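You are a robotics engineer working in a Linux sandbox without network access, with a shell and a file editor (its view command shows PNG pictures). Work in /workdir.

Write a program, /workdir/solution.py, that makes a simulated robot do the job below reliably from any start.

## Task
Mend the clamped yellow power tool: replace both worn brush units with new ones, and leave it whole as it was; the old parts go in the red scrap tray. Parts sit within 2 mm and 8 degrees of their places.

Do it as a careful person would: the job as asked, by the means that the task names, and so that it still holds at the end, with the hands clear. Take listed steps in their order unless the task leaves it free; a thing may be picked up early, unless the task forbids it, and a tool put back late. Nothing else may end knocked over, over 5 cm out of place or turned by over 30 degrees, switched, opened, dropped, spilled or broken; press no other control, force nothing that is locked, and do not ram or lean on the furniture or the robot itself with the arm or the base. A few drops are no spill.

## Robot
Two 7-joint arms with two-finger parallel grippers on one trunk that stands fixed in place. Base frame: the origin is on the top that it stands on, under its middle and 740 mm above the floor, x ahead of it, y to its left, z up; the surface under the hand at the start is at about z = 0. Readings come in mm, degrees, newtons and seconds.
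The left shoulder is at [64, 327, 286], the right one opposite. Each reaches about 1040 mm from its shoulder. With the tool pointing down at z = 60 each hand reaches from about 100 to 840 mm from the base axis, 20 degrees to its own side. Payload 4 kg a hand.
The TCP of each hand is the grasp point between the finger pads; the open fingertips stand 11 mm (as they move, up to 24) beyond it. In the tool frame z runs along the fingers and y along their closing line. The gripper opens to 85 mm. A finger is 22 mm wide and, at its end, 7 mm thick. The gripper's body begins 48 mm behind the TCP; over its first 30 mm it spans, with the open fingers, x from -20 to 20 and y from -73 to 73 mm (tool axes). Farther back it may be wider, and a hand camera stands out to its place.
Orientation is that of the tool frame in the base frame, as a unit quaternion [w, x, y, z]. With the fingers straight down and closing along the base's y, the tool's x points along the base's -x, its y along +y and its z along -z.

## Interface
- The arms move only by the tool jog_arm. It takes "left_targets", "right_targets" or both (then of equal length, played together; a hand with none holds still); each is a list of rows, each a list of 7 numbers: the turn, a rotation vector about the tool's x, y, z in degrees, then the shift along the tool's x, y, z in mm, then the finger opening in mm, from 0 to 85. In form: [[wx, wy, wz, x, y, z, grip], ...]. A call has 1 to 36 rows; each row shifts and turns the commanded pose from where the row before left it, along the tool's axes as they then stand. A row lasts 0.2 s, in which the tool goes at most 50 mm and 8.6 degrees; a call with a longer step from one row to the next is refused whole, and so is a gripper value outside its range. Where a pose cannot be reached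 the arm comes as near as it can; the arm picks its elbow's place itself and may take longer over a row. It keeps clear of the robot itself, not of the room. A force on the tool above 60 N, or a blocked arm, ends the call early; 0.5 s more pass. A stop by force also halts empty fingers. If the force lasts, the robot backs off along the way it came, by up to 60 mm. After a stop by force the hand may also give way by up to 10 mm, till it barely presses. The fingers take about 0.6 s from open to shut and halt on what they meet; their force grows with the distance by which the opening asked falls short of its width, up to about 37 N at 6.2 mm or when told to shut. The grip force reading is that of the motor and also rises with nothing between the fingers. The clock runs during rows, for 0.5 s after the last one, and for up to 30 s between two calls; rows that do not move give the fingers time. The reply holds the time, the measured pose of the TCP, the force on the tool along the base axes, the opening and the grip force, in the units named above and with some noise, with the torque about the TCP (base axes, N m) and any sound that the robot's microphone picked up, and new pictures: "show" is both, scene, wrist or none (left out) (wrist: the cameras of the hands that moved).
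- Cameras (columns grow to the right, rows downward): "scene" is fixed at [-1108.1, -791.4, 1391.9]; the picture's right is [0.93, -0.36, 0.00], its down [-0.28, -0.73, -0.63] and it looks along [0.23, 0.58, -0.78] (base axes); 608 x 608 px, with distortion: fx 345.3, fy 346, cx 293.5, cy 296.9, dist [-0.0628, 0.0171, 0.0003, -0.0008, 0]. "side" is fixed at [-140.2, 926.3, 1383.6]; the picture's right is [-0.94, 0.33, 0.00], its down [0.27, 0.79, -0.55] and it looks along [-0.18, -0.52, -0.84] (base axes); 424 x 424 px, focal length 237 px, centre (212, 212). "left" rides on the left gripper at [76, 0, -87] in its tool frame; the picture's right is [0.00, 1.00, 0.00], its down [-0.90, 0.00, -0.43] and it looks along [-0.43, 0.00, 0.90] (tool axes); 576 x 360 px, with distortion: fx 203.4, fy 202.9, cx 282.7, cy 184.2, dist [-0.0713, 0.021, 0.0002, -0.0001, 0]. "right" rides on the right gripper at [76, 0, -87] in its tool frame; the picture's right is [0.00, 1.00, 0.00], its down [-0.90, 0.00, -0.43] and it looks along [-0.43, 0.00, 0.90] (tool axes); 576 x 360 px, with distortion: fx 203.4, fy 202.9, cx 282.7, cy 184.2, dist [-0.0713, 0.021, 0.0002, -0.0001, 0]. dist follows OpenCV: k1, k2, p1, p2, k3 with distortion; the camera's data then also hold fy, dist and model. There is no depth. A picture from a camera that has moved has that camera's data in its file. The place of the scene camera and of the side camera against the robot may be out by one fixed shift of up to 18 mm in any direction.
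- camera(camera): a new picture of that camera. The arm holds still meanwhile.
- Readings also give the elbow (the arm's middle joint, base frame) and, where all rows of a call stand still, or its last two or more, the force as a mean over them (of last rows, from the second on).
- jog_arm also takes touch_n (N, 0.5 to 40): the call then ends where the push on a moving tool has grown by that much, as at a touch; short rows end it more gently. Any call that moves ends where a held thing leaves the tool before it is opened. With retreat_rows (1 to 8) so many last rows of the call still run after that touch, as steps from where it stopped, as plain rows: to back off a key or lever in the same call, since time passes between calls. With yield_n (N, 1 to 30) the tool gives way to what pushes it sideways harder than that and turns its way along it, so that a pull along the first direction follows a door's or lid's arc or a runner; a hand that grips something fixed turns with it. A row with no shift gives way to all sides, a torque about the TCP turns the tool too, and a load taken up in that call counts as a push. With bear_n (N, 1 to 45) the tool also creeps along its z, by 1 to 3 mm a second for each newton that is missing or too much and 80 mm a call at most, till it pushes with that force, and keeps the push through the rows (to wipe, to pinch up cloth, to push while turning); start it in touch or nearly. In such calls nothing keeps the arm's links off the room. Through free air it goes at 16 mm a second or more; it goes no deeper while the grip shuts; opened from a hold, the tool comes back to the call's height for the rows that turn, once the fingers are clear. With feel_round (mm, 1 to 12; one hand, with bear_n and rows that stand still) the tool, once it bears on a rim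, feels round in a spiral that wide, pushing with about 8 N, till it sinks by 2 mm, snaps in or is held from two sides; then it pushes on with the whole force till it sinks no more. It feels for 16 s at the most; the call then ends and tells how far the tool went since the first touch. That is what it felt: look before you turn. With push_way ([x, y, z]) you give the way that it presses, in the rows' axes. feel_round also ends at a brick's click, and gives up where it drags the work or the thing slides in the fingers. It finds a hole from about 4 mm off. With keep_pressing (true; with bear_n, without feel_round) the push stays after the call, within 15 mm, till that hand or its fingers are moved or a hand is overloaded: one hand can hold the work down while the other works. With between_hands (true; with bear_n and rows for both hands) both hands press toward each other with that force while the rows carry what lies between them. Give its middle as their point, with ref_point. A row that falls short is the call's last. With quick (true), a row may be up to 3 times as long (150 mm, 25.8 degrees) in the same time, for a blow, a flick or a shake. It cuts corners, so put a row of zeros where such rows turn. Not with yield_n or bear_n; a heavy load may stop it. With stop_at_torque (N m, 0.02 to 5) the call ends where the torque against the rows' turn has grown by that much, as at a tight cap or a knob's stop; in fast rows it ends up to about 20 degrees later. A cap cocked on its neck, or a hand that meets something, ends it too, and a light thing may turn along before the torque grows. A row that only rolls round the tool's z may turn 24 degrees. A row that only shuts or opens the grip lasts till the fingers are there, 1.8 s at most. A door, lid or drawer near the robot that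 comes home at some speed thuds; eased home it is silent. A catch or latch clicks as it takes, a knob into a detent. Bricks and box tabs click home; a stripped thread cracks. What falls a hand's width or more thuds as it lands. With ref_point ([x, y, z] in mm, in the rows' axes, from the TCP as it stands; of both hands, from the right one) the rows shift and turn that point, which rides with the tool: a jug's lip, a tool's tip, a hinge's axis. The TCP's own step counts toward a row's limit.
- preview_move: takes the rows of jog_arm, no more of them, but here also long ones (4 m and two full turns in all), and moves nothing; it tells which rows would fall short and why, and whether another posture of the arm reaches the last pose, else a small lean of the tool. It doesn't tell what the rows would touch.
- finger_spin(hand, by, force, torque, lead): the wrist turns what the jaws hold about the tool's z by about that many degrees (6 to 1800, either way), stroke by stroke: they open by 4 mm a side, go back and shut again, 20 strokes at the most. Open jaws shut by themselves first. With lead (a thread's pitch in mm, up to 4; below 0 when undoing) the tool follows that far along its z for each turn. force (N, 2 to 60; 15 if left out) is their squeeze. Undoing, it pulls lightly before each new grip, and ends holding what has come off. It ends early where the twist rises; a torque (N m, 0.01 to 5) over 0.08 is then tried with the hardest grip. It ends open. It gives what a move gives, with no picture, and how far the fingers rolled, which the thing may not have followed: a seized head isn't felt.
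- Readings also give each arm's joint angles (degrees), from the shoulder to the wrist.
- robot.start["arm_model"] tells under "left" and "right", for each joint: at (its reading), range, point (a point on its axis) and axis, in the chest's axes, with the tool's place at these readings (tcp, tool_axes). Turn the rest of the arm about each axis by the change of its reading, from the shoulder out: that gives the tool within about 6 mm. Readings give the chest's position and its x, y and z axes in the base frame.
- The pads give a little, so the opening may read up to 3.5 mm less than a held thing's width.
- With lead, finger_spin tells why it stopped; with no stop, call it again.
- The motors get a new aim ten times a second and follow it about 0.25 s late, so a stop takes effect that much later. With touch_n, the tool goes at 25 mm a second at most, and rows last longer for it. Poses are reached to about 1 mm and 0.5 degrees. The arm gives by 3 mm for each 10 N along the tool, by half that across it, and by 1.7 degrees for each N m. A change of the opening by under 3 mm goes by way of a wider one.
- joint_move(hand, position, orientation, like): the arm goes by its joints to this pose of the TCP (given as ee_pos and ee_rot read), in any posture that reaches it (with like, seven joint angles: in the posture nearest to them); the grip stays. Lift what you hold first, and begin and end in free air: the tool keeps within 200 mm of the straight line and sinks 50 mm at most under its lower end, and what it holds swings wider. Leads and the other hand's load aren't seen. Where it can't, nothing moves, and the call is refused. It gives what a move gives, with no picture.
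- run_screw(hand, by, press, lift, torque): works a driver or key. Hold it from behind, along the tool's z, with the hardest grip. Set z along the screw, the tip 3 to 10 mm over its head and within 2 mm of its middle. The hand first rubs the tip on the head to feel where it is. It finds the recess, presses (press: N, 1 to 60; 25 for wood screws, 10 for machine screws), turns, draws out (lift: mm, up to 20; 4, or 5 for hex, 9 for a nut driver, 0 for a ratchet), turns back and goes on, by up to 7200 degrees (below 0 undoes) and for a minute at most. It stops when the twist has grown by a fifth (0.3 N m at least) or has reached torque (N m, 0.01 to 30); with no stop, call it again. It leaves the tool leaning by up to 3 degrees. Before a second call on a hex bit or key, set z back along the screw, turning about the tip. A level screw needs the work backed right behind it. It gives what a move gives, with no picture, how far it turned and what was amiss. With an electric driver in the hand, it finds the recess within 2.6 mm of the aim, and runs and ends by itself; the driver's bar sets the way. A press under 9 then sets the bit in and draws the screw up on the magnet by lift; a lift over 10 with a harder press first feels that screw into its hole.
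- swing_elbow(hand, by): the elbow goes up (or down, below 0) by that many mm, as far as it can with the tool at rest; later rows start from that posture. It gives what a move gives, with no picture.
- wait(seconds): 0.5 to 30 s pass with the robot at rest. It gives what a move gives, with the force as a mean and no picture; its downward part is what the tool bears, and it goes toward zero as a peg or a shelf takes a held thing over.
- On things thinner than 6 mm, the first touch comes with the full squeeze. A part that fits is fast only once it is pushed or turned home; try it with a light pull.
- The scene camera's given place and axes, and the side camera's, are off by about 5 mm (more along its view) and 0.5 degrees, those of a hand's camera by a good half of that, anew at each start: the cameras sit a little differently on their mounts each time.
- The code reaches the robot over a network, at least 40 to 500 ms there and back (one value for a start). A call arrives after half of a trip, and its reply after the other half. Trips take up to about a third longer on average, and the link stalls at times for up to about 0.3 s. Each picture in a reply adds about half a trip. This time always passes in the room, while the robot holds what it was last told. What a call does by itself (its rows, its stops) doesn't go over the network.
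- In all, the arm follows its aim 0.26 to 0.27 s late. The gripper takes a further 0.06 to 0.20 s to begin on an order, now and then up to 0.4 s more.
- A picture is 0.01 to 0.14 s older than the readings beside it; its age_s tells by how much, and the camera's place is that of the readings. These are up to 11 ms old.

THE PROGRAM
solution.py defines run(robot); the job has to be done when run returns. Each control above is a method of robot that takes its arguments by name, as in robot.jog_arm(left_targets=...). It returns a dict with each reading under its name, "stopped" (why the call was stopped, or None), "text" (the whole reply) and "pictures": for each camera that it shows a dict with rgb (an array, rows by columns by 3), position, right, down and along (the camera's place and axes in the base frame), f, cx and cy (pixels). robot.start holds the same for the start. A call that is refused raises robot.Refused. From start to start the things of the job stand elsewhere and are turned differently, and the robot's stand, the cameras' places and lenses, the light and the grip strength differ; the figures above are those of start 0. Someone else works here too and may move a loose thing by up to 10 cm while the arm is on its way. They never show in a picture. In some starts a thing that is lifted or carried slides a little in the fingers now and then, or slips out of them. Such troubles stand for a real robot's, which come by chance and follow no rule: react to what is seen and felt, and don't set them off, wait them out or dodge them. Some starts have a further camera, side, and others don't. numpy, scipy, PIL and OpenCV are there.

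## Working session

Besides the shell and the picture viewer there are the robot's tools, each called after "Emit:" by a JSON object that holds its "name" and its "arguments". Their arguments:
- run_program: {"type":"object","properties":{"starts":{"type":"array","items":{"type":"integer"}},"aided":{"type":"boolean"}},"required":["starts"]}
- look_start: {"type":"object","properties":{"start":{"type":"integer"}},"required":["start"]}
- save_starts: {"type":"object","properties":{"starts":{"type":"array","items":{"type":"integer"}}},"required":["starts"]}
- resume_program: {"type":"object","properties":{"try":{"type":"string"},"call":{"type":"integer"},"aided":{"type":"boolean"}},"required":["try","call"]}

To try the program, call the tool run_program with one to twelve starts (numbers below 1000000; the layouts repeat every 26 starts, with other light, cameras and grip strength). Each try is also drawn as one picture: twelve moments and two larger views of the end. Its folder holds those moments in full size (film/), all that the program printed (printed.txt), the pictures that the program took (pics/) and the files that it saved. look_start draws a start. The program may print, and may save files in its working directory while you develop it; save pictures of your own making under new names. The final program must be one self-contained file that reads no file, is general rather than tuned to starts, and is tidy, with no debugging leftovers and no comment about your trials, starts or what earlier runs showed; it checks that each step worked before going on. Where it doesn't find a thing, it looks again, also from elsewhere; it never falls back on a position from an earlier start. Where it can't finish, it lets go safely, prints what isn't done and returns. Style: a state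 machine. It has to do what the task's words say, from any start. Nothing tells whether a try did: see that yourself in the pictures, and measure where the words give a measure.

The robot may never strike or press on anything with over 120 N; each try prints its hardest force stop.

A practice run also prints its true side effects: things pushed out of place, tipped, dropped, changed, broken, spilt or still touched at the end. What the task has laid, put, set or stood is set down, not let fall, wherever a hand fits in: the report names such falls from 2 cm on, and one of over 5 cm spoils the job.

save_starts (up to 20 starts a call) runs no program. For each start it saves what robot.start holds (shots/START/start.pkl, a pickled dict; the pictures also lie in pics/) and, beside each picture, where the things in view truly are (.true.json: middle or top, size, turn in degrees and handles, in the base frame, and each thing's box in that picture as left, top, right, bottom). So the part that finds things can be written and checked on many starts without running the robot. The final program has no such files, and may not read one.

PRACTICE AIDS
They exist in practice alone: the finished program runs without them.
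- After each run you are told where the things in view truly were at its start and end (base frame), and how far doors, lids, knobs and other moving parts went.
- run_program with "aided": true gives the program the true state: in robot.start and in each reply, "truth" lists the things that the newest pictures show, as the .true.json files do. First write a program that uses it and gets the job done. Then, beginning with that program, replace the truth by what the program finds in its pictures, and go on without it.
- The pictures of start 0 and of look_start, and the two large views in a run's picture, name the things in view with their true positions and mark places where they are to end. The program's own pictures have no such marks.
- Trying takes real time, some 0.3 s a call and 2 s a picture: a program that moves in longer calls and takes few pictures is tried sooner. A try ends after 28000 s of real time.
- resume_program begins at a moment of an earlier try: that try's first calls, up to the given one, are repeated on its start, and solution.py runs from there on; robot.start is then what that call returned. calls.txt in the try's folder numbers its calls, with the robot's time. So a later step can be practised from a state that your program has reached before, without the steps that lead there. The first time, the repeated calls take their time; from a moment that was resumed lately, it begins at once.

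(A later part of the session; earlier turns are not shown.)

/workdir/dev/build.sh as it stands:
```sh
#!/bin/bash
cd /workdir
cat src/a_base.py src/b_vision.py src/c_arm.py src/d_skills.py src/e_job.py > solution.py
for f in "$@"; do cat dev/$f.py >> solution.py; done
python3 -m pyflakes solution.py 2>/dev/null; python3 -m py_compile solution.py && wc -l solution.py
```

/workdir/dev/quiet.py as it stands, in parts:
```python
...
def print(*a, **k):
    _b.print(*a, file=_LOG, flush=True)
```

View /workdir/tmp/a.png

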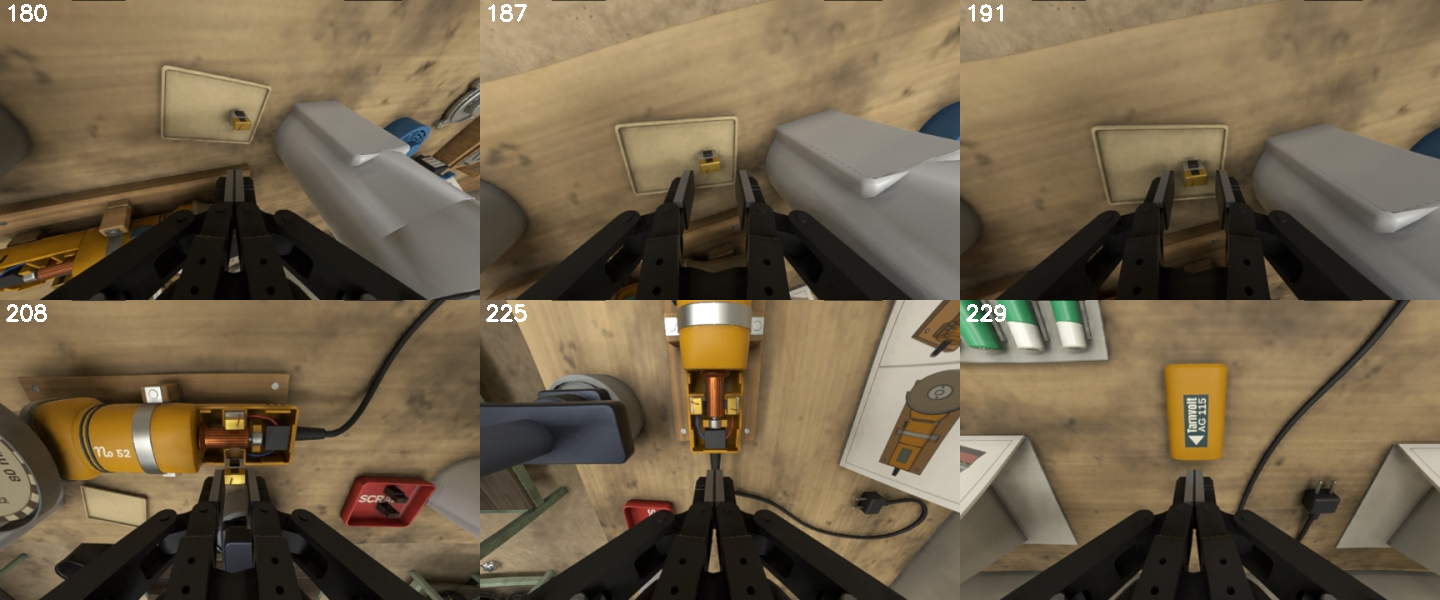

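View /workdir/tmp/b.png

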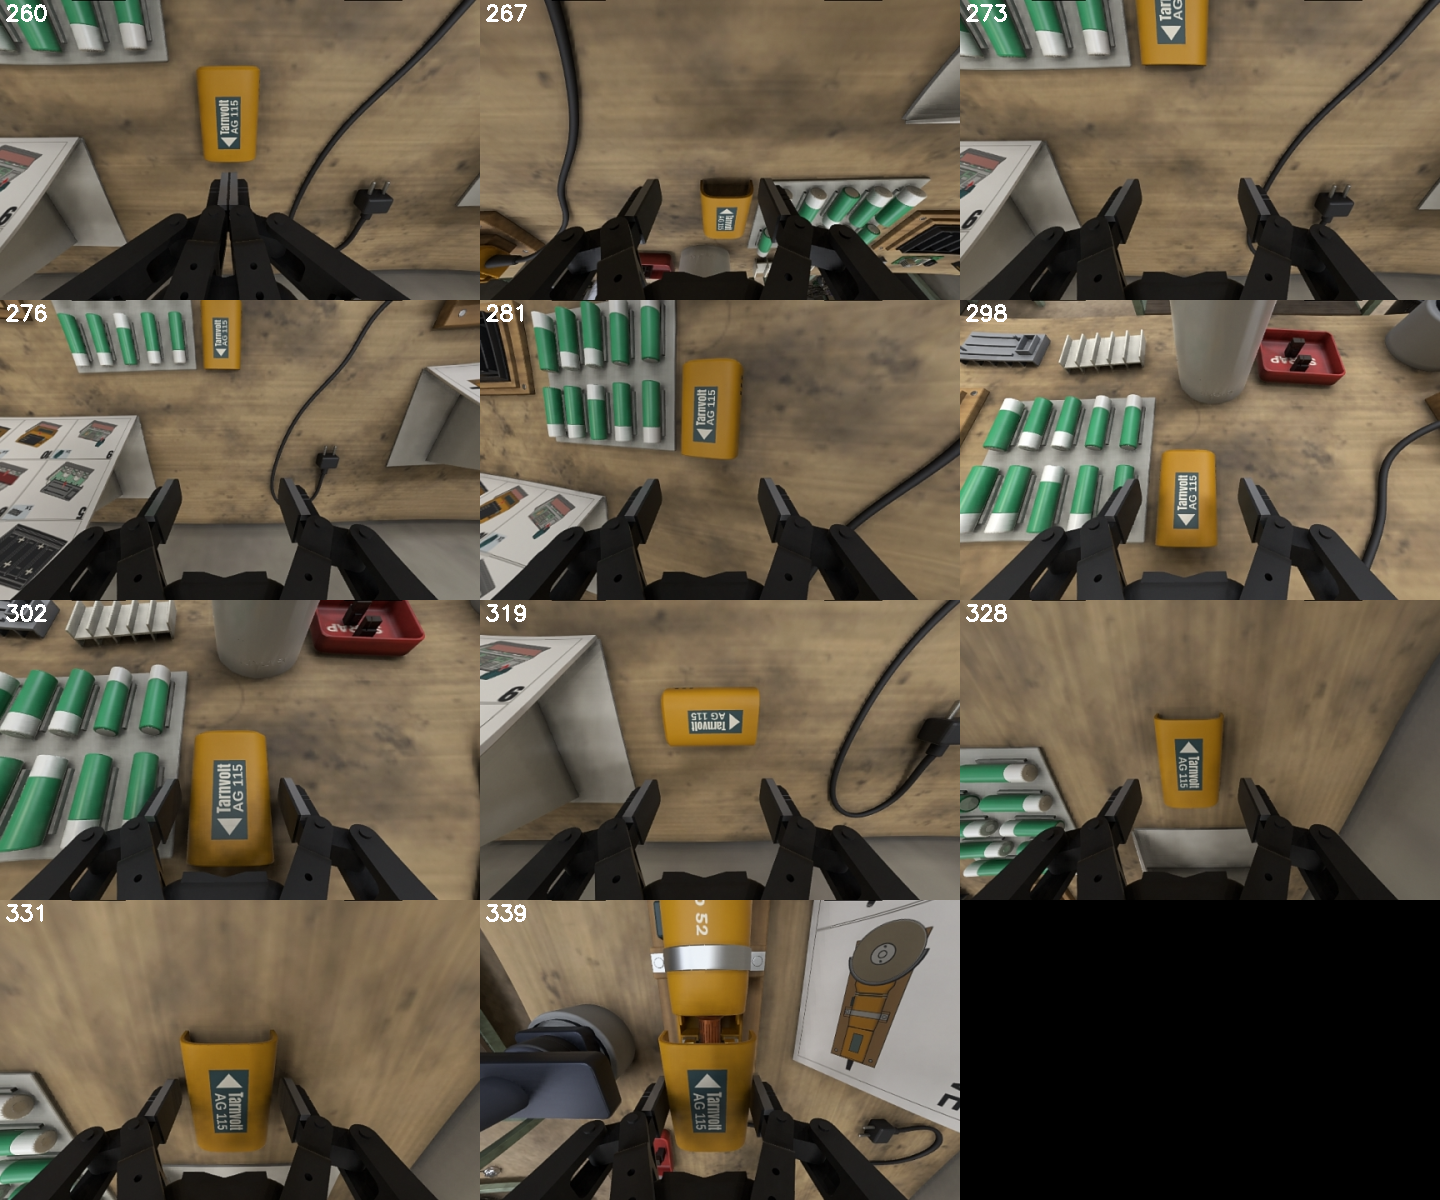

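View /workdir/tmp/c.png

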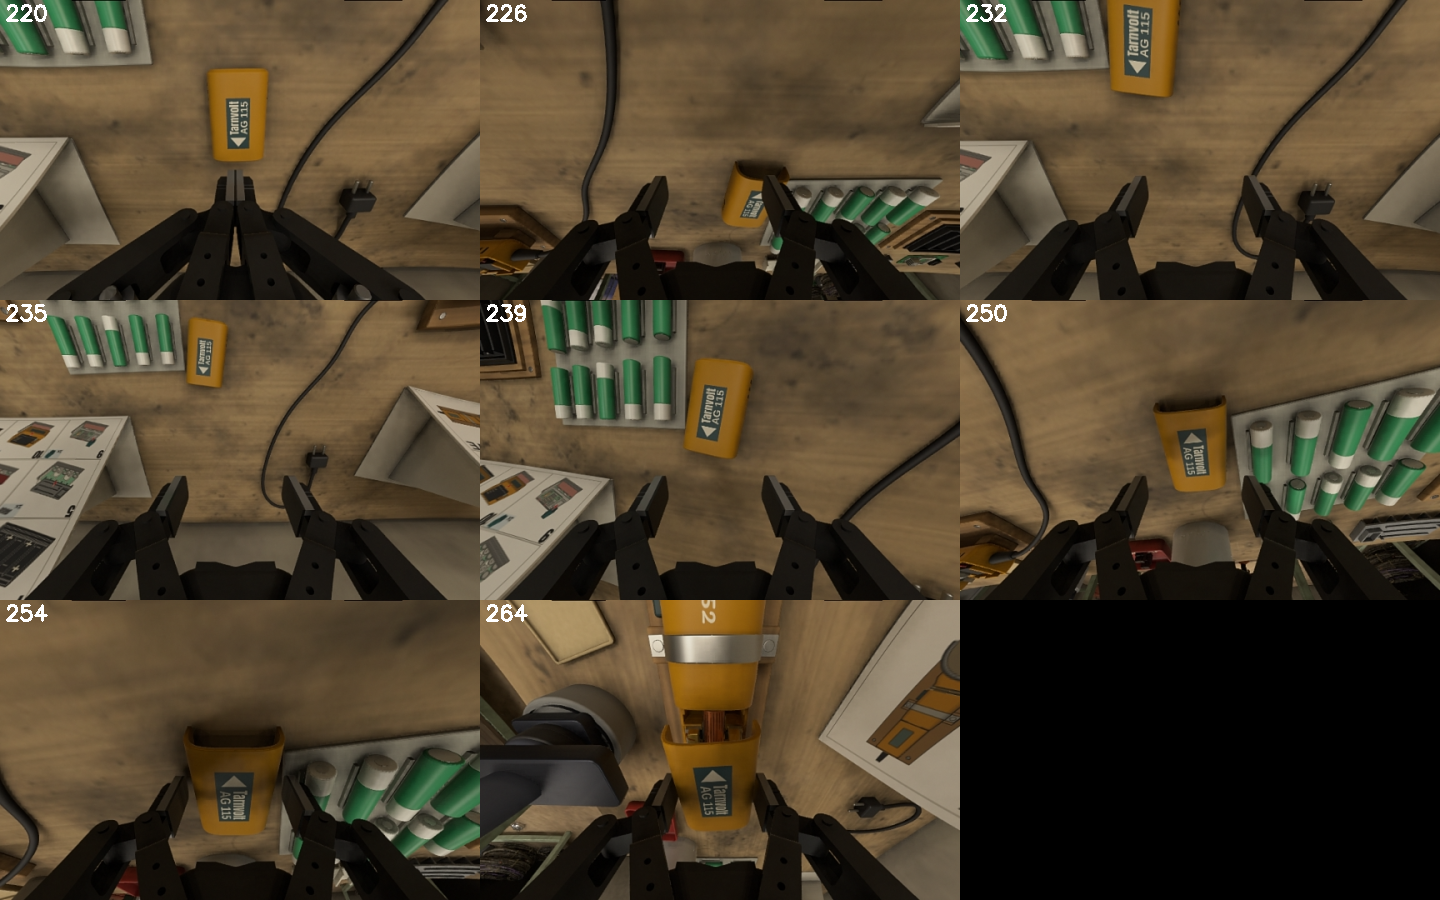

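```bash
cd /workdir && dev/build.sh trace && python3 -c "print(410015%26)"
```

```text
1279 solution.py
21
```

Emit:
{"name": "run_program", "arguments": {"starts": [410015,410041,410067,410093,377782,236669], "aided": true}}

```text
start 410015: the program ran to its end; ended at 429 s after 226 calls; force stops 0; side effects: none; picture: runs/046_start410015/film.png
truly, at the start (base frame, mm): tail cover middle [151.0, 5.0, 68.0], turned -90.0 degrees; scrap tray top [31.0, -210.0, 4.0], turned -93.0 degrees; grinder leaflet middle [447.0, 124.0, 133.0], turned -90.0 degrees; loose mains plug middle [427.0, -160.0, 12.0], turned -90.0 degrees; motor leaflet middle [435.0, 830.0, 133.0], turned -90.0 degrees; stator middle [208.0, 645.0, 33.0], turned -90.0 degrees; black mains lead middle [377.0, -194.0, 8.0]
truly, at the end (base frame, mm): tail cover middle [151.0, 5.0, 68.0], turned -90.0 degrees; worn brush unit middle [50.0, -212.0, 17.0], turned -92.0 degrees; worn brush unit middle [18.0, -214.0, 17.0], turned 90.0 degrees; scrap tray top [31.0, -210.0, 4.0], turned -93.0 degrees; grinder leaflet middle [447.0, 124.0, 133.0], turned -90.0 degrees; motor leaflet middle [435.0, 830.0, 133.0], turned -90.0 degrees; stator middle [208.0, 645.0, 33.0], turned -90.0 degrees; black mains lead middle [377.0, -194.0, 8.0]; loose mains plug middle [427.0, -160.0, 12.0], turned -90.0 degrees; spares tray middle [13.0, 209.0, 4.0], turned -104.0 degrees; red scrap tray middle [31.0, -210.0, 11.0], turned -93.0 degrees
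Done: both brush units are new, the worn ones are in the scrap tray and the cover is shut.

start 410041: the program ran to its end; ended at 467 s after 257 calls; force stops 0; side effects: none; picture: runs/046_start410041/film.png
truly, at the start (base frame, mm): new brush unit middle [5.0, 188.0, 17.0], turned -108.0 degrees; new brush unit middle [19.0, 230.0, 17.0], turned -100.0 degrees; tail cover middle [151.0, 5.0, 68.0], turned -90.0 degrees; scrap tray top [31.0, -210.0, 4.0], turned -93.0 degrees; grinder leaflet middle [447.0, 124.0, 133.0], turned -90.0 degrees; loose mains plug middle [427.0, -160.0, 12.0], turned -90.0 degrees; black mains lead middle [377.0, -194.0, 8.0]; motor leaflet middle [435.0, 830.0, 133.0], turned -90.0 degrees; stator middle [208.0, 645.0, 33.0], turned -90.0 degrees
truly, at the end (base frame, mm): tail cover middle [151.0, 5.0, 68.0], turned -90.0 degrees; worn brush unit middle [55.0, -216.0, 17.0], turned -92.0 degrees; worn brush unit middle [21.0, -215.0, 17.0], turned 89.0 degrees; scrap tray top [31.0, -210.0, 4.0], turned -93.0 degrees; grinder leaflet middle [447.0, 124.0, 133.0], turned -90.0 degrees; black mains lead middle [377.0, -194.0, 8.0]; loose mains plug middle [427.0, -160.0, 12.0], turned -90.0 degrees; motor leaflet middle [435.0, 830.0, 133.0], turned -90.0 degrees; stator middle [208.0, 645.0, 33.0], turned -90.0 degrees; spares tray middle [13.0, 209.0, 4.0], turned -104.0 degrees; red scrap tray middle [31.0, -210.0, 11.0], turned -93.0 degrees
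fetch_unit: the new brush unit has left the fingers
check_pockets: the arm was held up on its way
Done: both brush units are new, the worn ones are in the scrap tray and the cover is shut.

start 410067: the program ran to its end; ended at 405 s after 225 calls; force stops 0; side effects: none; picture: runs/046_start410067/film.png
truly, at the start (base frame, mm): tail cover middle [151.0, 5.0, 68.0], turned -90.0 degrees; scrap tray top [31.0, -210.0, 4.0], turned -93.0 degrees; motor leaflet middle [435.0, 830.0, 133.0], turned -90.0 degrees; grinder leaflet middle [447.0, 124.0, 133.0], turned -90.0 degrees; stator middle [208.0, 645.0, 33.0], turned -90.0 degrees; loose mains plug middle [427.0, -160.0, 12.0], turned -90.0 degrees; black mains lead middle [377.0, -194.0, 8.0]; fan cowl middle [96.0, 525.0, 21.0], turned -90.0 degrees
truly, at the end (base frame, mm): tail cover middle [151.0, 5.0, 68.0], turned -90.0 degrees; worn brush unit middle [50.0, -216.0, 17.0], turned -92.0 degrees; worn brush unit middle [21.0, -217.0, 17.0], turned 92.0 degrees; scrap tray top [31.0, -210.0, 4.0], turned -93.0 degrees; motor leaflet middle [435.0, 830.0, 133.0], turned -90.0 degrees; grinder leaflet middle [447.0, 124.0, 133.0], turned -90.0 degrees; stator middle [208.0, 645.0, 33.0], turned -90.0 degrees; black mains lead middle [377.0, -194.0, 8.0]; loose mains plug middle [427.0, -160.0, 12.0], turned -90.0 degrees; spares tray middle [13.0, 209.0, 4.0], turned -104.0 degrees; fan cowl middle [96.0, 525.0, 21.0], turned -90.0 degrees; red scrap tray middle [31.0, -210.0, 11.0], turned -93.0 degrees
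Done: both brush units are new, the worn ones are in the scrap tray and the cover is shut.

start 410093: the program ran to its end; ended at 435 s after 236 calls; force stops 0; side effects: none; picture: runs/046_start410093/film.png
truly, at the start (base frame, mm): tail cover middle [151.0, 5.0, 68.0], turned -90.0 degrees; scrap tray top [31.0, -210.0, 4.0], turned -93.0 degrees; grinder leaflet middle [447.0, 124.0, 133.0], turned -90.0 degrees; loose mains plug middle [427.0, -160.0, 12.0], turned -90.0 degrees; black mains lead middle [377.0, -194.0, 8.0]
truly, at the end (base frame, mm): tail cover middle [151.0, 5.0, 68.0], turned -90.0 degrees; worn brush unit middle [53.0, -218.0, 17.0], turned -93.0 degrees; worn brush unit middle [20.0, -219.0, 17.0], turned 87.0 degrees; scrap tray top [31.0, -210.0, 4.0], turned -93.0 degrees; grinder leaflet middle [447.0, 124.0, 133.0], turned -90.0 degrees; black mains lead middle [377.0, -194.0, 8.0]; loose mains plug middle [427.0, -160.0, 12.0], turned -90.0 degrees; spares tray middle [13.0, 209.0, 4.0], turned -104.0 degrees; red scrap tray middle [31.0, -210.0, 11.0], turned -93.0 degrees
fetch_unit: the new brush unit is not where it was seen
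Done: both brush units are new, the worn ones are in the scrap tray and the cover is shut.

start 377782: the program ran to its end; ended at 567 s after 277 calls; force stops 0; side effects: none; picture: runs/046_start377782/film.png
truly, at the start (base frame, mm): tail cover middle [151.0, 5.0, 68.0], turned -90.0 degrees; scrap tray top [31.0, -210.0, 4.0], turned -93.0 degrees; grinder leaflet middle [343.0, 188.0, 133.0], turned -87.0 degrees; motor leaflet middle [435.0, 830.0, 133.0], turned -90.0 degrees; loose mains plug middle [427.0, -160.0, 12.0], turned -90.0 degrees; black mains lead middle [377.0, -194.0, 8.0]; stator middle [208.0, 645.0, 33.0], turned -90.0 degrees
truly, at the end (base frame, mm): tail cover middle [151.0, 5.0, 68.0], turned -90.0 degrees; worn brush unit middle [53.0, -216.0, 17.0], turned -92.0 degrees; worn brush unit middle [22.0, -217.0, 17.0], turned 89.0 degrees; scrap tray top [31.0, -210.0, 4.0], turned -93.0 degrees; grinder leaflet middle [343.0, 188.0, 133.0], turned -87.0 degrees; motor leaflet middle [435.0, 830.0, 133.0], turned -90.0 degrees; stator middle [208.0, 645.0, 33.0], turned -90.0 degrees; black mains lead middle [377.0, -194.0, 8.0]; loose mains plug middle [427.0, -160.0, 12.0], turned -90.0 degrees; spares tray middle [3.0, 206.0, 4.0], turned -80.0 degrees; red scrap tray middle [31.0, -210.0, 11.0], turned -93.0 degrees
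fetch_unit: the new brush unit is not where it was seen
seat_unit: the new unit did not go into its pocket
Done: both brush units are new, the worn ones are in the scrap tray and the cover is shut.

start 236669: the program ran to its end; ended at 406 s after 220 calls; force stops 0; side effects: none; picture: runs/046_start236669/film.png
truly, at the start (base frame, mm): tail cover middle [151.0, 5.0, 68.0], turned -90.0 degrees; scrap tray top [31.0, -210.0, 4.0], turned -93.0 degrees; grinder leaflet middle [368.0, 242.0, 133.0], turned -90.0 degrees; loose mains plug middle [427.0, -160.0, 12.0], turned -90.0 degrees; black mains lead middle [377.0, -194.0, 8.0]; stator middle [208.0, 645.0, 33.0], turned -90.0 degrees
truly, at the end (base frame, mm): tail cover middle [151.0, 5.0, 68.0], turned -90.0 degrees; worn brush unit middle [52.0, -212.0, 17.0], turned -92.0 degrees; worn brush unit middle [19.0, -213.0, 17.0], turned 88.0 degrees; scrap tray top [31.0, -210.0, 4.0], turned -93.0 degrees; grinder leaflet middle [368.0, 242.0, 133.0], turned -90.0 degrees; black mains lead middle [377.0, -194.0, 8.0]; spares tray middle [26.0, 178.0, 4.0], turned -93.0 degrees; loose mains plug middle [427.0, -160.0, 12.0], turned -90.0 degrees; stator middle [208.0, 645.0, 33.0], turned -90.0 degrees; red scrap tray middle [31.0, -210.0, 11.0], turned -93.0 degrees
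Done: both brush units are new, the worn ones are in the scrap tray and the cover is shut.
```

```bash
cd /workdir && cp tmp/solution_045.py solution.py; awk '/== fetch_unit/{n++} n>=2' runs/046_start410041/log.txt | cut -c1-230 | head -90
```

```text
== fetch_unit cover=parked ['new', 'empty'] scrapped=2 real 441 tail[[318,-348]] new [[21,230],[41,235]] scra[[33,-209]]
      previews refused 1 right hand would fall short: row 16, 17, 18, 19 (row 16: the arm would meet the other arm; short by 3.0 mm and 1.0 degrees; no clear posture reaches the last po
   #149 t274 n1  [151.2 -29.6 151.4] yaw 90.4 z[-0.  0. -1.] f [-0.1, 0.5, -0.6] open 0.1 24.3  
   #150 t278 n16  [ 30.  203.7 152.7] yaw 177.8 z[ 0.27  0.26 -0.93] f [-0.1, -0.6, -0.2] open 0.1 24.7  
   #151 t281 n13 {'touch_n': 8} [ 29.8 203.8  97.9] yaw 177.7 z[ 0.27  0.26 -0.93] f [1.5, 0.3, -0.2] open 0.1 24.2  
   look 22 | new  [168.0, 17.0, 59.0] y-90.0 t0 | new  [19.0, 230.0, 17.0] y-100.0 t0 | tail [317.0, -347.0, 12.0] y-180.0 t0 | red  [31.0, -210.0, 11.0] y-93.0 t0
      match new brush unit 0.78 [ 22.4 230.4  24.5] yaw 165.0 z[0. 0. 1.]
      previews refused 2 right hand would fall short: row 18, 19 (row 18: the arm would meet the robot's body; short by 37.0 mm and 0.0 degrees; no clear posture reaches the last pose f
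   #156 t288 n3  [ 30.  203.7  97.9] yaw 177.7 z[ 0.27  0.26 -0.93] f [-0.5, -0.1, 0.3] open 31.9 0.1  
   #157 t291 n7  [ 24.1 226.   97.6] yaw 165.1 z[ 0.05  0.17 -0.98] f [-0.4, -0.6, 0.3] open 31.9 0.0  
   #158 t293 n9 {'touch_n': 8} [ 23.9 226.4  60.2] yaw 165.1 z[ 0.05  0.17 -0.98] f [-0.4, 0.4, -1.1] open 31.9 0.1  
   look 23 | new  [168.0, 17.0, 59.0] y-90.0 t0 | new  [19.0, 230.0, 17.0] y-100.0 t0 | tail [317.0, -347.0, 12.0] y-180.0 t0 | red  [31.0, -210.0, 11.0] y-93.0 t0
      match new brush unit 0.66 [ 21.6 228.2  24.5] yaw 160.0 z[0. 0. 1.]
      fit 2v [ 19.9 229.2  28.8] yaw 169.3 z[0. 0. 1.] q 0.85 moved [ 2.  -0.4  4.3]
   #160 t299 n3  [ 21.7 225.2  64.6] yaw 169.0 z[ 0.03  0.17 -0.99] f [0.2, 0.0, 0.9] open 31.9 0.0  
   #161 t301 n6 {'touch_n': 4} [ 22.2 224.6  44.7] yaw 169.3 z[ 0.03  0.17 -0.98] f [0.7, -0.5, -0.5] open 31.9 0.1  
   look 24 | new  [168.0, 17.0, 59.0] y-90.0 t0 | new  [19.0, 230.0, 17.0] y-100.0 t0 | tail [317.0, -347.0, 12.0] y-180.0 t0 | red  [31.0, -210.0, 11.0] y-93.0 t0
      fit 1v [ 20.6 229.3  28.8] yaw 168.6 z[0. 0. 1.] q 0.74 moved [-0.7 -0.2  0. ]
   #163 t304 n3  [ 21.9 224.6  45. ] yaw 169.3 z[ 0.03  0.17 -0.98] f [0.6, 0.0, 1.2] open 16.9 28.5  
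   #164 t305 n2  [ 21.9 224.6  45. ] yaw 169.3 z[ 0.03  0.17 -0.98] f [1.0, 0.5, 0.7] open 16.9 29.3  
   #165 t306 n5  [ 22.1 224.4  58.9] yaw 169.3 z[ 0.03  0.17 -0.98] f [0.0, 0.6, -0.2] open 6.0 0.1  
== check_pockets cover=parked ['new', 'empty'] scrapped=2 real 493 tail[[318,-348]] new [[19,230]] scra[[33,-209]]
   #167 t308 n7  [ 21.9 225.4  60.3] yaw 169.3 z[ 0.03  0.18 -0.98] f [-0.5, -0.7, 1.5] open 6.0 0.0 stopped in row 1 (right hand): the held  
   #168 t309 n2  [ 21.7 223.5  56.7] yaw 169.3 z[ 0.03  0.17 -0.98] f [0.0, -0.4, -0.1] open 6.0 0.2  
== retreat cover=parked ['new', 'empty'] scrapped=2 real 496 tail[[318,-348]] new [[19,230]] scra[[33,-209]]
   #170 t311 n6  [ 21.7 224.   96.7] yaw 169.3 z[ 0.03  0.17 -0.98] f [0.3, 0.7, -0.5] open 6.0 0.0  
   #171 t313 n7  [ 29.  203.4  97.4] yaw 177.6 z[ 0.27  0.26 -0.93] f [0.0, 0.2, 0.6] open 6.0 0.0  
== check_pockets cover=parked ['new', 'empty'] scrapped=2 real 499 tail[[318,-348]] new [[19,230]] scra[[33,-209]]
   #173 t315 n6  [ 29.1 203.1 151.7] yaw 177.7 z[ 0.27  0.26 -0.93] f [0.0, -0.5, -0.1] open 6.0 0.1  
   #174 t319 n16  [151.6 -28.7 152.3] yaw 90.3 z[ 0.   -0.01 -1.  ] f [-0.5, -0.2, -0.8] open 6.0 0.0  
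   #175 t320 n1  [151.  -29.8 150.9] yaw 90.4 z[ 0.   -0.01 -1.  ] f [0.2, 0.2, 0.2] open 6.0 0.1  
   look 25 | new  [168.0, 17.0, 59.0] y-90.0 t0 | new  [19.0, 229.0, 17.0] y-100.0 t0 | tail [317.0, -347.0, 12.0] y-180.0 t0 | red  [31.0, -210.0, 11.0] y-93.0 t0
      content new
      content empty
== fetch_unit cover=parked ['new', 'empty'] scrapped=2 real 507 tail[[318,-348]] new [[19,230]] scra[[33,-209]]
      previews refused 1 right hand would fall short: row 16, 17, 18, 19 (row 16: the arm would meet the other arm; short by 7.0 mm and 2.0 degrees; no clear posture reaches the last po
   #179 t322 n1  [151.1 -29.5 152.3] yaw 90.4 z[ 0. -0. -1.] f [0.6, -0.5, -0.4] open 6.0 0.0  
   #180 t326 n16  [ 26.7 203.8 152.4] yaw 177.6 z[ 0.27  0.26 -0.93] f [-1.1, -0.4, 0.1] open 6.0 0.0  
   #181 t329 n13 {'touch_n': 8} [ 27.2 204.5  97.4] yaw 177.6 z[ 0.27  0.26 -0.93] f [-0.1, -0.4, 0.1] open 6.0 0.1  
   look 26 | new  [168.0, 17.0, 59.0] y-90.0 t0 | new  [19.0, 229.0, 17.0] y-100.0 t0 | tail [317.0, -347.0, 12.0] y-180.0 t0 | red  [31.0, -210.0, 11.0] y-93.0 t0
      match new brush unit 0.78 [ 22.7 229.   24.5] yaw 165.0 z[0. 0. 1.]
      previews refused 2 right hand would fall short: row 18, 19 (row 18: the arm would meet the robot's body; short by 37.0 mm and 0.0 degrees; no clear posture reaches the last pose f
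   #186 t337 n3  [ 27.3 204.5  97.7] yaw 178.1 z[ 0.27  0.26 -0.93] f [0.0, 0.6, -0.2] open 31.8 0.0  
   #187 t339 n7  [ 24.9 224.7  97.8] yaw 165.1 z[ 0.05  0.17 -0.98] f [-0.1, -0.5, 0.0] open 31.8 0.1  
   #188 t342 n9 {'touch_n': 8} [ 24.8 224.4  60.1] yaw 165.1 z[ 0.05  0.17 -0.98] f [-0.8, -0.4, 0.0] open 31.8 0.0  
   look 27 | new  [168.0, 17.0, 59.0] y-90.0 t0 | new  [19.0, 229.0, 17.0] y-100.0 t0 | tail [317.0, -347.0, 12.0] y-180.0 t0 | red  [31.0, -210.0, 11.0] y-93.0 t0
      match new brush unit 0.66 [ 22.2 227.4  24.5] yaw 160.0 z[0. 0. 1.]
      fit 2v [ 20.4 228.   28.5] yaw 169.5 z[0. 0. 1.] q 0.84 moved [1.9 0.1 4. ]
   #190 t347 n3  [ 22.2 223.3  64. ] yaw 169.6 z[ 0.03  0.18 -0.98] f [0.0, -0.4, 0.1] open 31.8 0.1  
   #191 t349 n6 {'touch_n': 4} [ 21.6 222.8  43.9] yaw 169.5 z[ 0.03  0.18 -0.98] f [0.1, -0.8, 0.1] open 31.8 0.0  
   look 28 | new  [168.0, 17.0, 59.0] y-90.0 t0 | new  [19.0, 229.0, 17.0] y-100.0 t0 | tail [317.0, -347.0, 12.0] y-180.0 t0 | red  [31.0, -210.0, 11.0] y-93.0 t0
      fit 1v [ 20.7 227.9  28.5] yaw 167.5 z[0. 0. 1.] q 0.74 moved [-0.3  0.   0. ]
   #193 t352 n3  [ 21.6 223.3  44.9] yaw 169.5 z[ 0.03  0.18 -0.98] f [-0.1, -0.8, 0.7] open 16.8 29.2  
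   #194 t353 n2  [ 21.6 223.3  44.9] yaw 169.5 z[ 0.03  0.18 -0.98] f [0.1, 0.1, 0.4] open 16.8 28.9  
   #195 t354 n5  [ 21.9 222.8  58.1] yaw 169.5 z[ 0.03  0.18 -0.98] f [-0.1, 0.8, 0.3] open 16.5 29.0  
== seat_unit cover=parked ['new', 'empty'] scrapped=2 real 552 tail[[318,-348]] scra[[33,-209]]
   #197 t357 n8  [ 22.3 222.8 163.3] yaw 169.5 z[ 0.03  0.18 -0.98] f [-0.1, -0.4, -0.1] open 16.5 28.7  
   #198 t363 n26  [130.8  16.8 162.6] yaw -0.1 z[-0.  0. -1.] f [-0.6, -0.3, -0.2] open 15.7 28.4  
   #199 t366 n11 {'touch_n': 8} [130.1  16.4 118.3] yaw -0.1 z[-0.  0. -1.] f [0.2, -0.4, -0.6] open 15.7 27.7  
   look 29 | new  [168.0, 17.0, 59.0] y-90.0 t0 | new  [134.0, 17.0, 88.0] y90.0 t1 | tail [317.0, -347.0, 12.0] y-180.0 t0 | worn [55.0, -216.0, 17.0] y-92.0 t0 | worn [21.0, -215.0, 17.0] y89.0 t0 | red  [31.0, -210.0, 11.0] y-9
      fit 1v [132.2  16.4 101. ] yaw -0.1 z[ 0.   -0.01  1.  ] q 0.69 moved [-0.   0.  -1.4]
   #201 t368 n5  [130.5  17.2 103.8] yaw 0.0 z[-0. -0. -1.] f [0.3, -0.5, -0.8] open 15.7 28.4  
   #202 t371 n10 {'touch_n': 6} [130.   17.   88.8] yaw -0.1 z[-0.  0. -1.] f [0.8, -0.7, 0.8] open 15.7 28.2 stopped in row 10 (right hand): the forc 
   #203 t373 n6 {'touch_n': 10} [130.1  17.3  88.7] yaw 0.0 z[-0. -0. -1.] f [0.7, 0.5, -0.1] open 15.7 28.1 stopped in row 6 (right hand): the force 
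   #204 t374 n3  [130.   17.   88.6] yaw 0.3 z[-0. -0. -1.] f [1.0, -0.7, 0.3] open 27.8 0.1  
   #205 t376 n4  [130.1  17.2 104.2] yaw 0.3 z[-0. -0. -1.] f [-0.4, 0.6, -0.5] open 27.8 0.0  
== press_unit cover=parked ['new', 'loose'] scrapped=2 real 582 tail[[318,-348]] scra[[33,-209]]
   #207 t378 n5  [130.4  16.5 127.9] yaw 0.3 z[-0. -0. -1.] f [1.2, 0.1, -0.7] open 27.8 0.0  
   #208 t379 n3  [130.3  16.6 128. ] yaw 0.3 z[-0. -0. -1.] f [-0.6, 0.8, -0.7] open 0.0 25.0  
   #209 t381 n6 {'touch_n': 8} [130.4  16.3 105.4] yaw 0.3 z[-0. -0. -1.] f [-0.6, -0.1, 0.1] open 0.0 24.4  
   #210 t385 n13 {'touch_n': 12} [130.5  16.3  94.8] yaw 0.2 z[-0. -0. -1.] f [0.5, -0.8, -0.2] open 0.0 21.3 stopped in row 13 (right hand): the forc 
   #211 t386 n4  [129.8  16.7 109.9] yaw 0.3 z[-0. -0. -1.] f [0.9, 0.6, -0.5] open 0.0 24.4  
      proud -0.55
== check_pockets cover=parked ['new', 'new'] scrapped=2 real 594 tail[[318,-348]] scra[[33,-209]]
   #213 t388 n6  [130.2  16.  150.3] yaw 0.3 z[-0. -0. -1.] f [0.7, -0.4, 0.1] open 0.0 25.2  
   #214 t392 n16  [151.1 -28.9 150.2] yaw 90.3 z[ 0.01  0.   -1.  ] f [0.2, 0.2, -0.2] open 0.0 24.7  
   look 30 | new  [168.0, 17.0, 59.0] y-90.0 t0 | new  [134.0, 17.0, 59.0] y90.0 t0 | tail [317.0, -347.0, 12.0] y-180.0 t0 | red  [31.0, -210.0, 11.0] y-93.0 t0
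      content new
      content new
== fetch_cover cover=parked ['new', 'new'] scrapped=2 real 601 tail[[318,-348]] scra[[33,-209]]
   #217 t397 n16  [ 353.3 -348.4  150.7] yaw -179.9 z[-0. -0. -1.] f [0.6, -0.2, 0.8] open 0.0 25.1  
   #218 t400 n13 {'touch_n': 8} [ 352.4 -348.    95.7] yaw -179.9 z[-0. -0. -1.] f [0.6, -0.1, -0.7] open 0.0 24.4  
   look 31 | new  [168.0, 17.0, 59.0] y-90.0 t0 | new  [134.0, 17.0, 59.0] y90.0 t0 | tail [317.0, -347.0, 12.0] y-180.0 t0
      match tail cover 0.92 [ 318.  -348.    26.3] yaw 0.0 z[0. 0. 1.]
      previews refused 1 right hand would fall short: row 10, 11, 12, 13, 14, 15, 16, 17, 18, 19 (row 10: joint 6, 7 at its end (1 is at the shoulder); short by 1.0 mm and 11.0 degrees;
   #222 t403 n4  [ 352.4 -348.4  109.8] yaw -179.9 z[-0. -0. -1.] f [0.4, -0.2, -0.1] open 0.0 24.3  
   #223 t405 n3  [ 352.5 -348.4  109.7] yaw -179.9 z[-0. -0. -1.] f [0.0, -0.8, -0.2] open 72.5 0.2  
   #224 t411 n27  [ 318.9 -347.8  109.8] yaw 0.0 z[-0.  0. -1.] f [-0.3, 0.1, 1.1] open 72.5 0.1  
   #225 t414 n10 {'touch_n': 8} [ 318.1 -347.9   67.1] yaw 0.0 z[-0.  0. -1.] f [-0.2, 0.1, -0.4] open 72.5 0.2  
   look 32 | new  [168.0, 17.0, 59.0] y-90.0 t0 | new  [134.0, 17.0, 59.0] y90.0 t0 | tail [317.0, -347.0, 12.0] y-180.0 t0
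```

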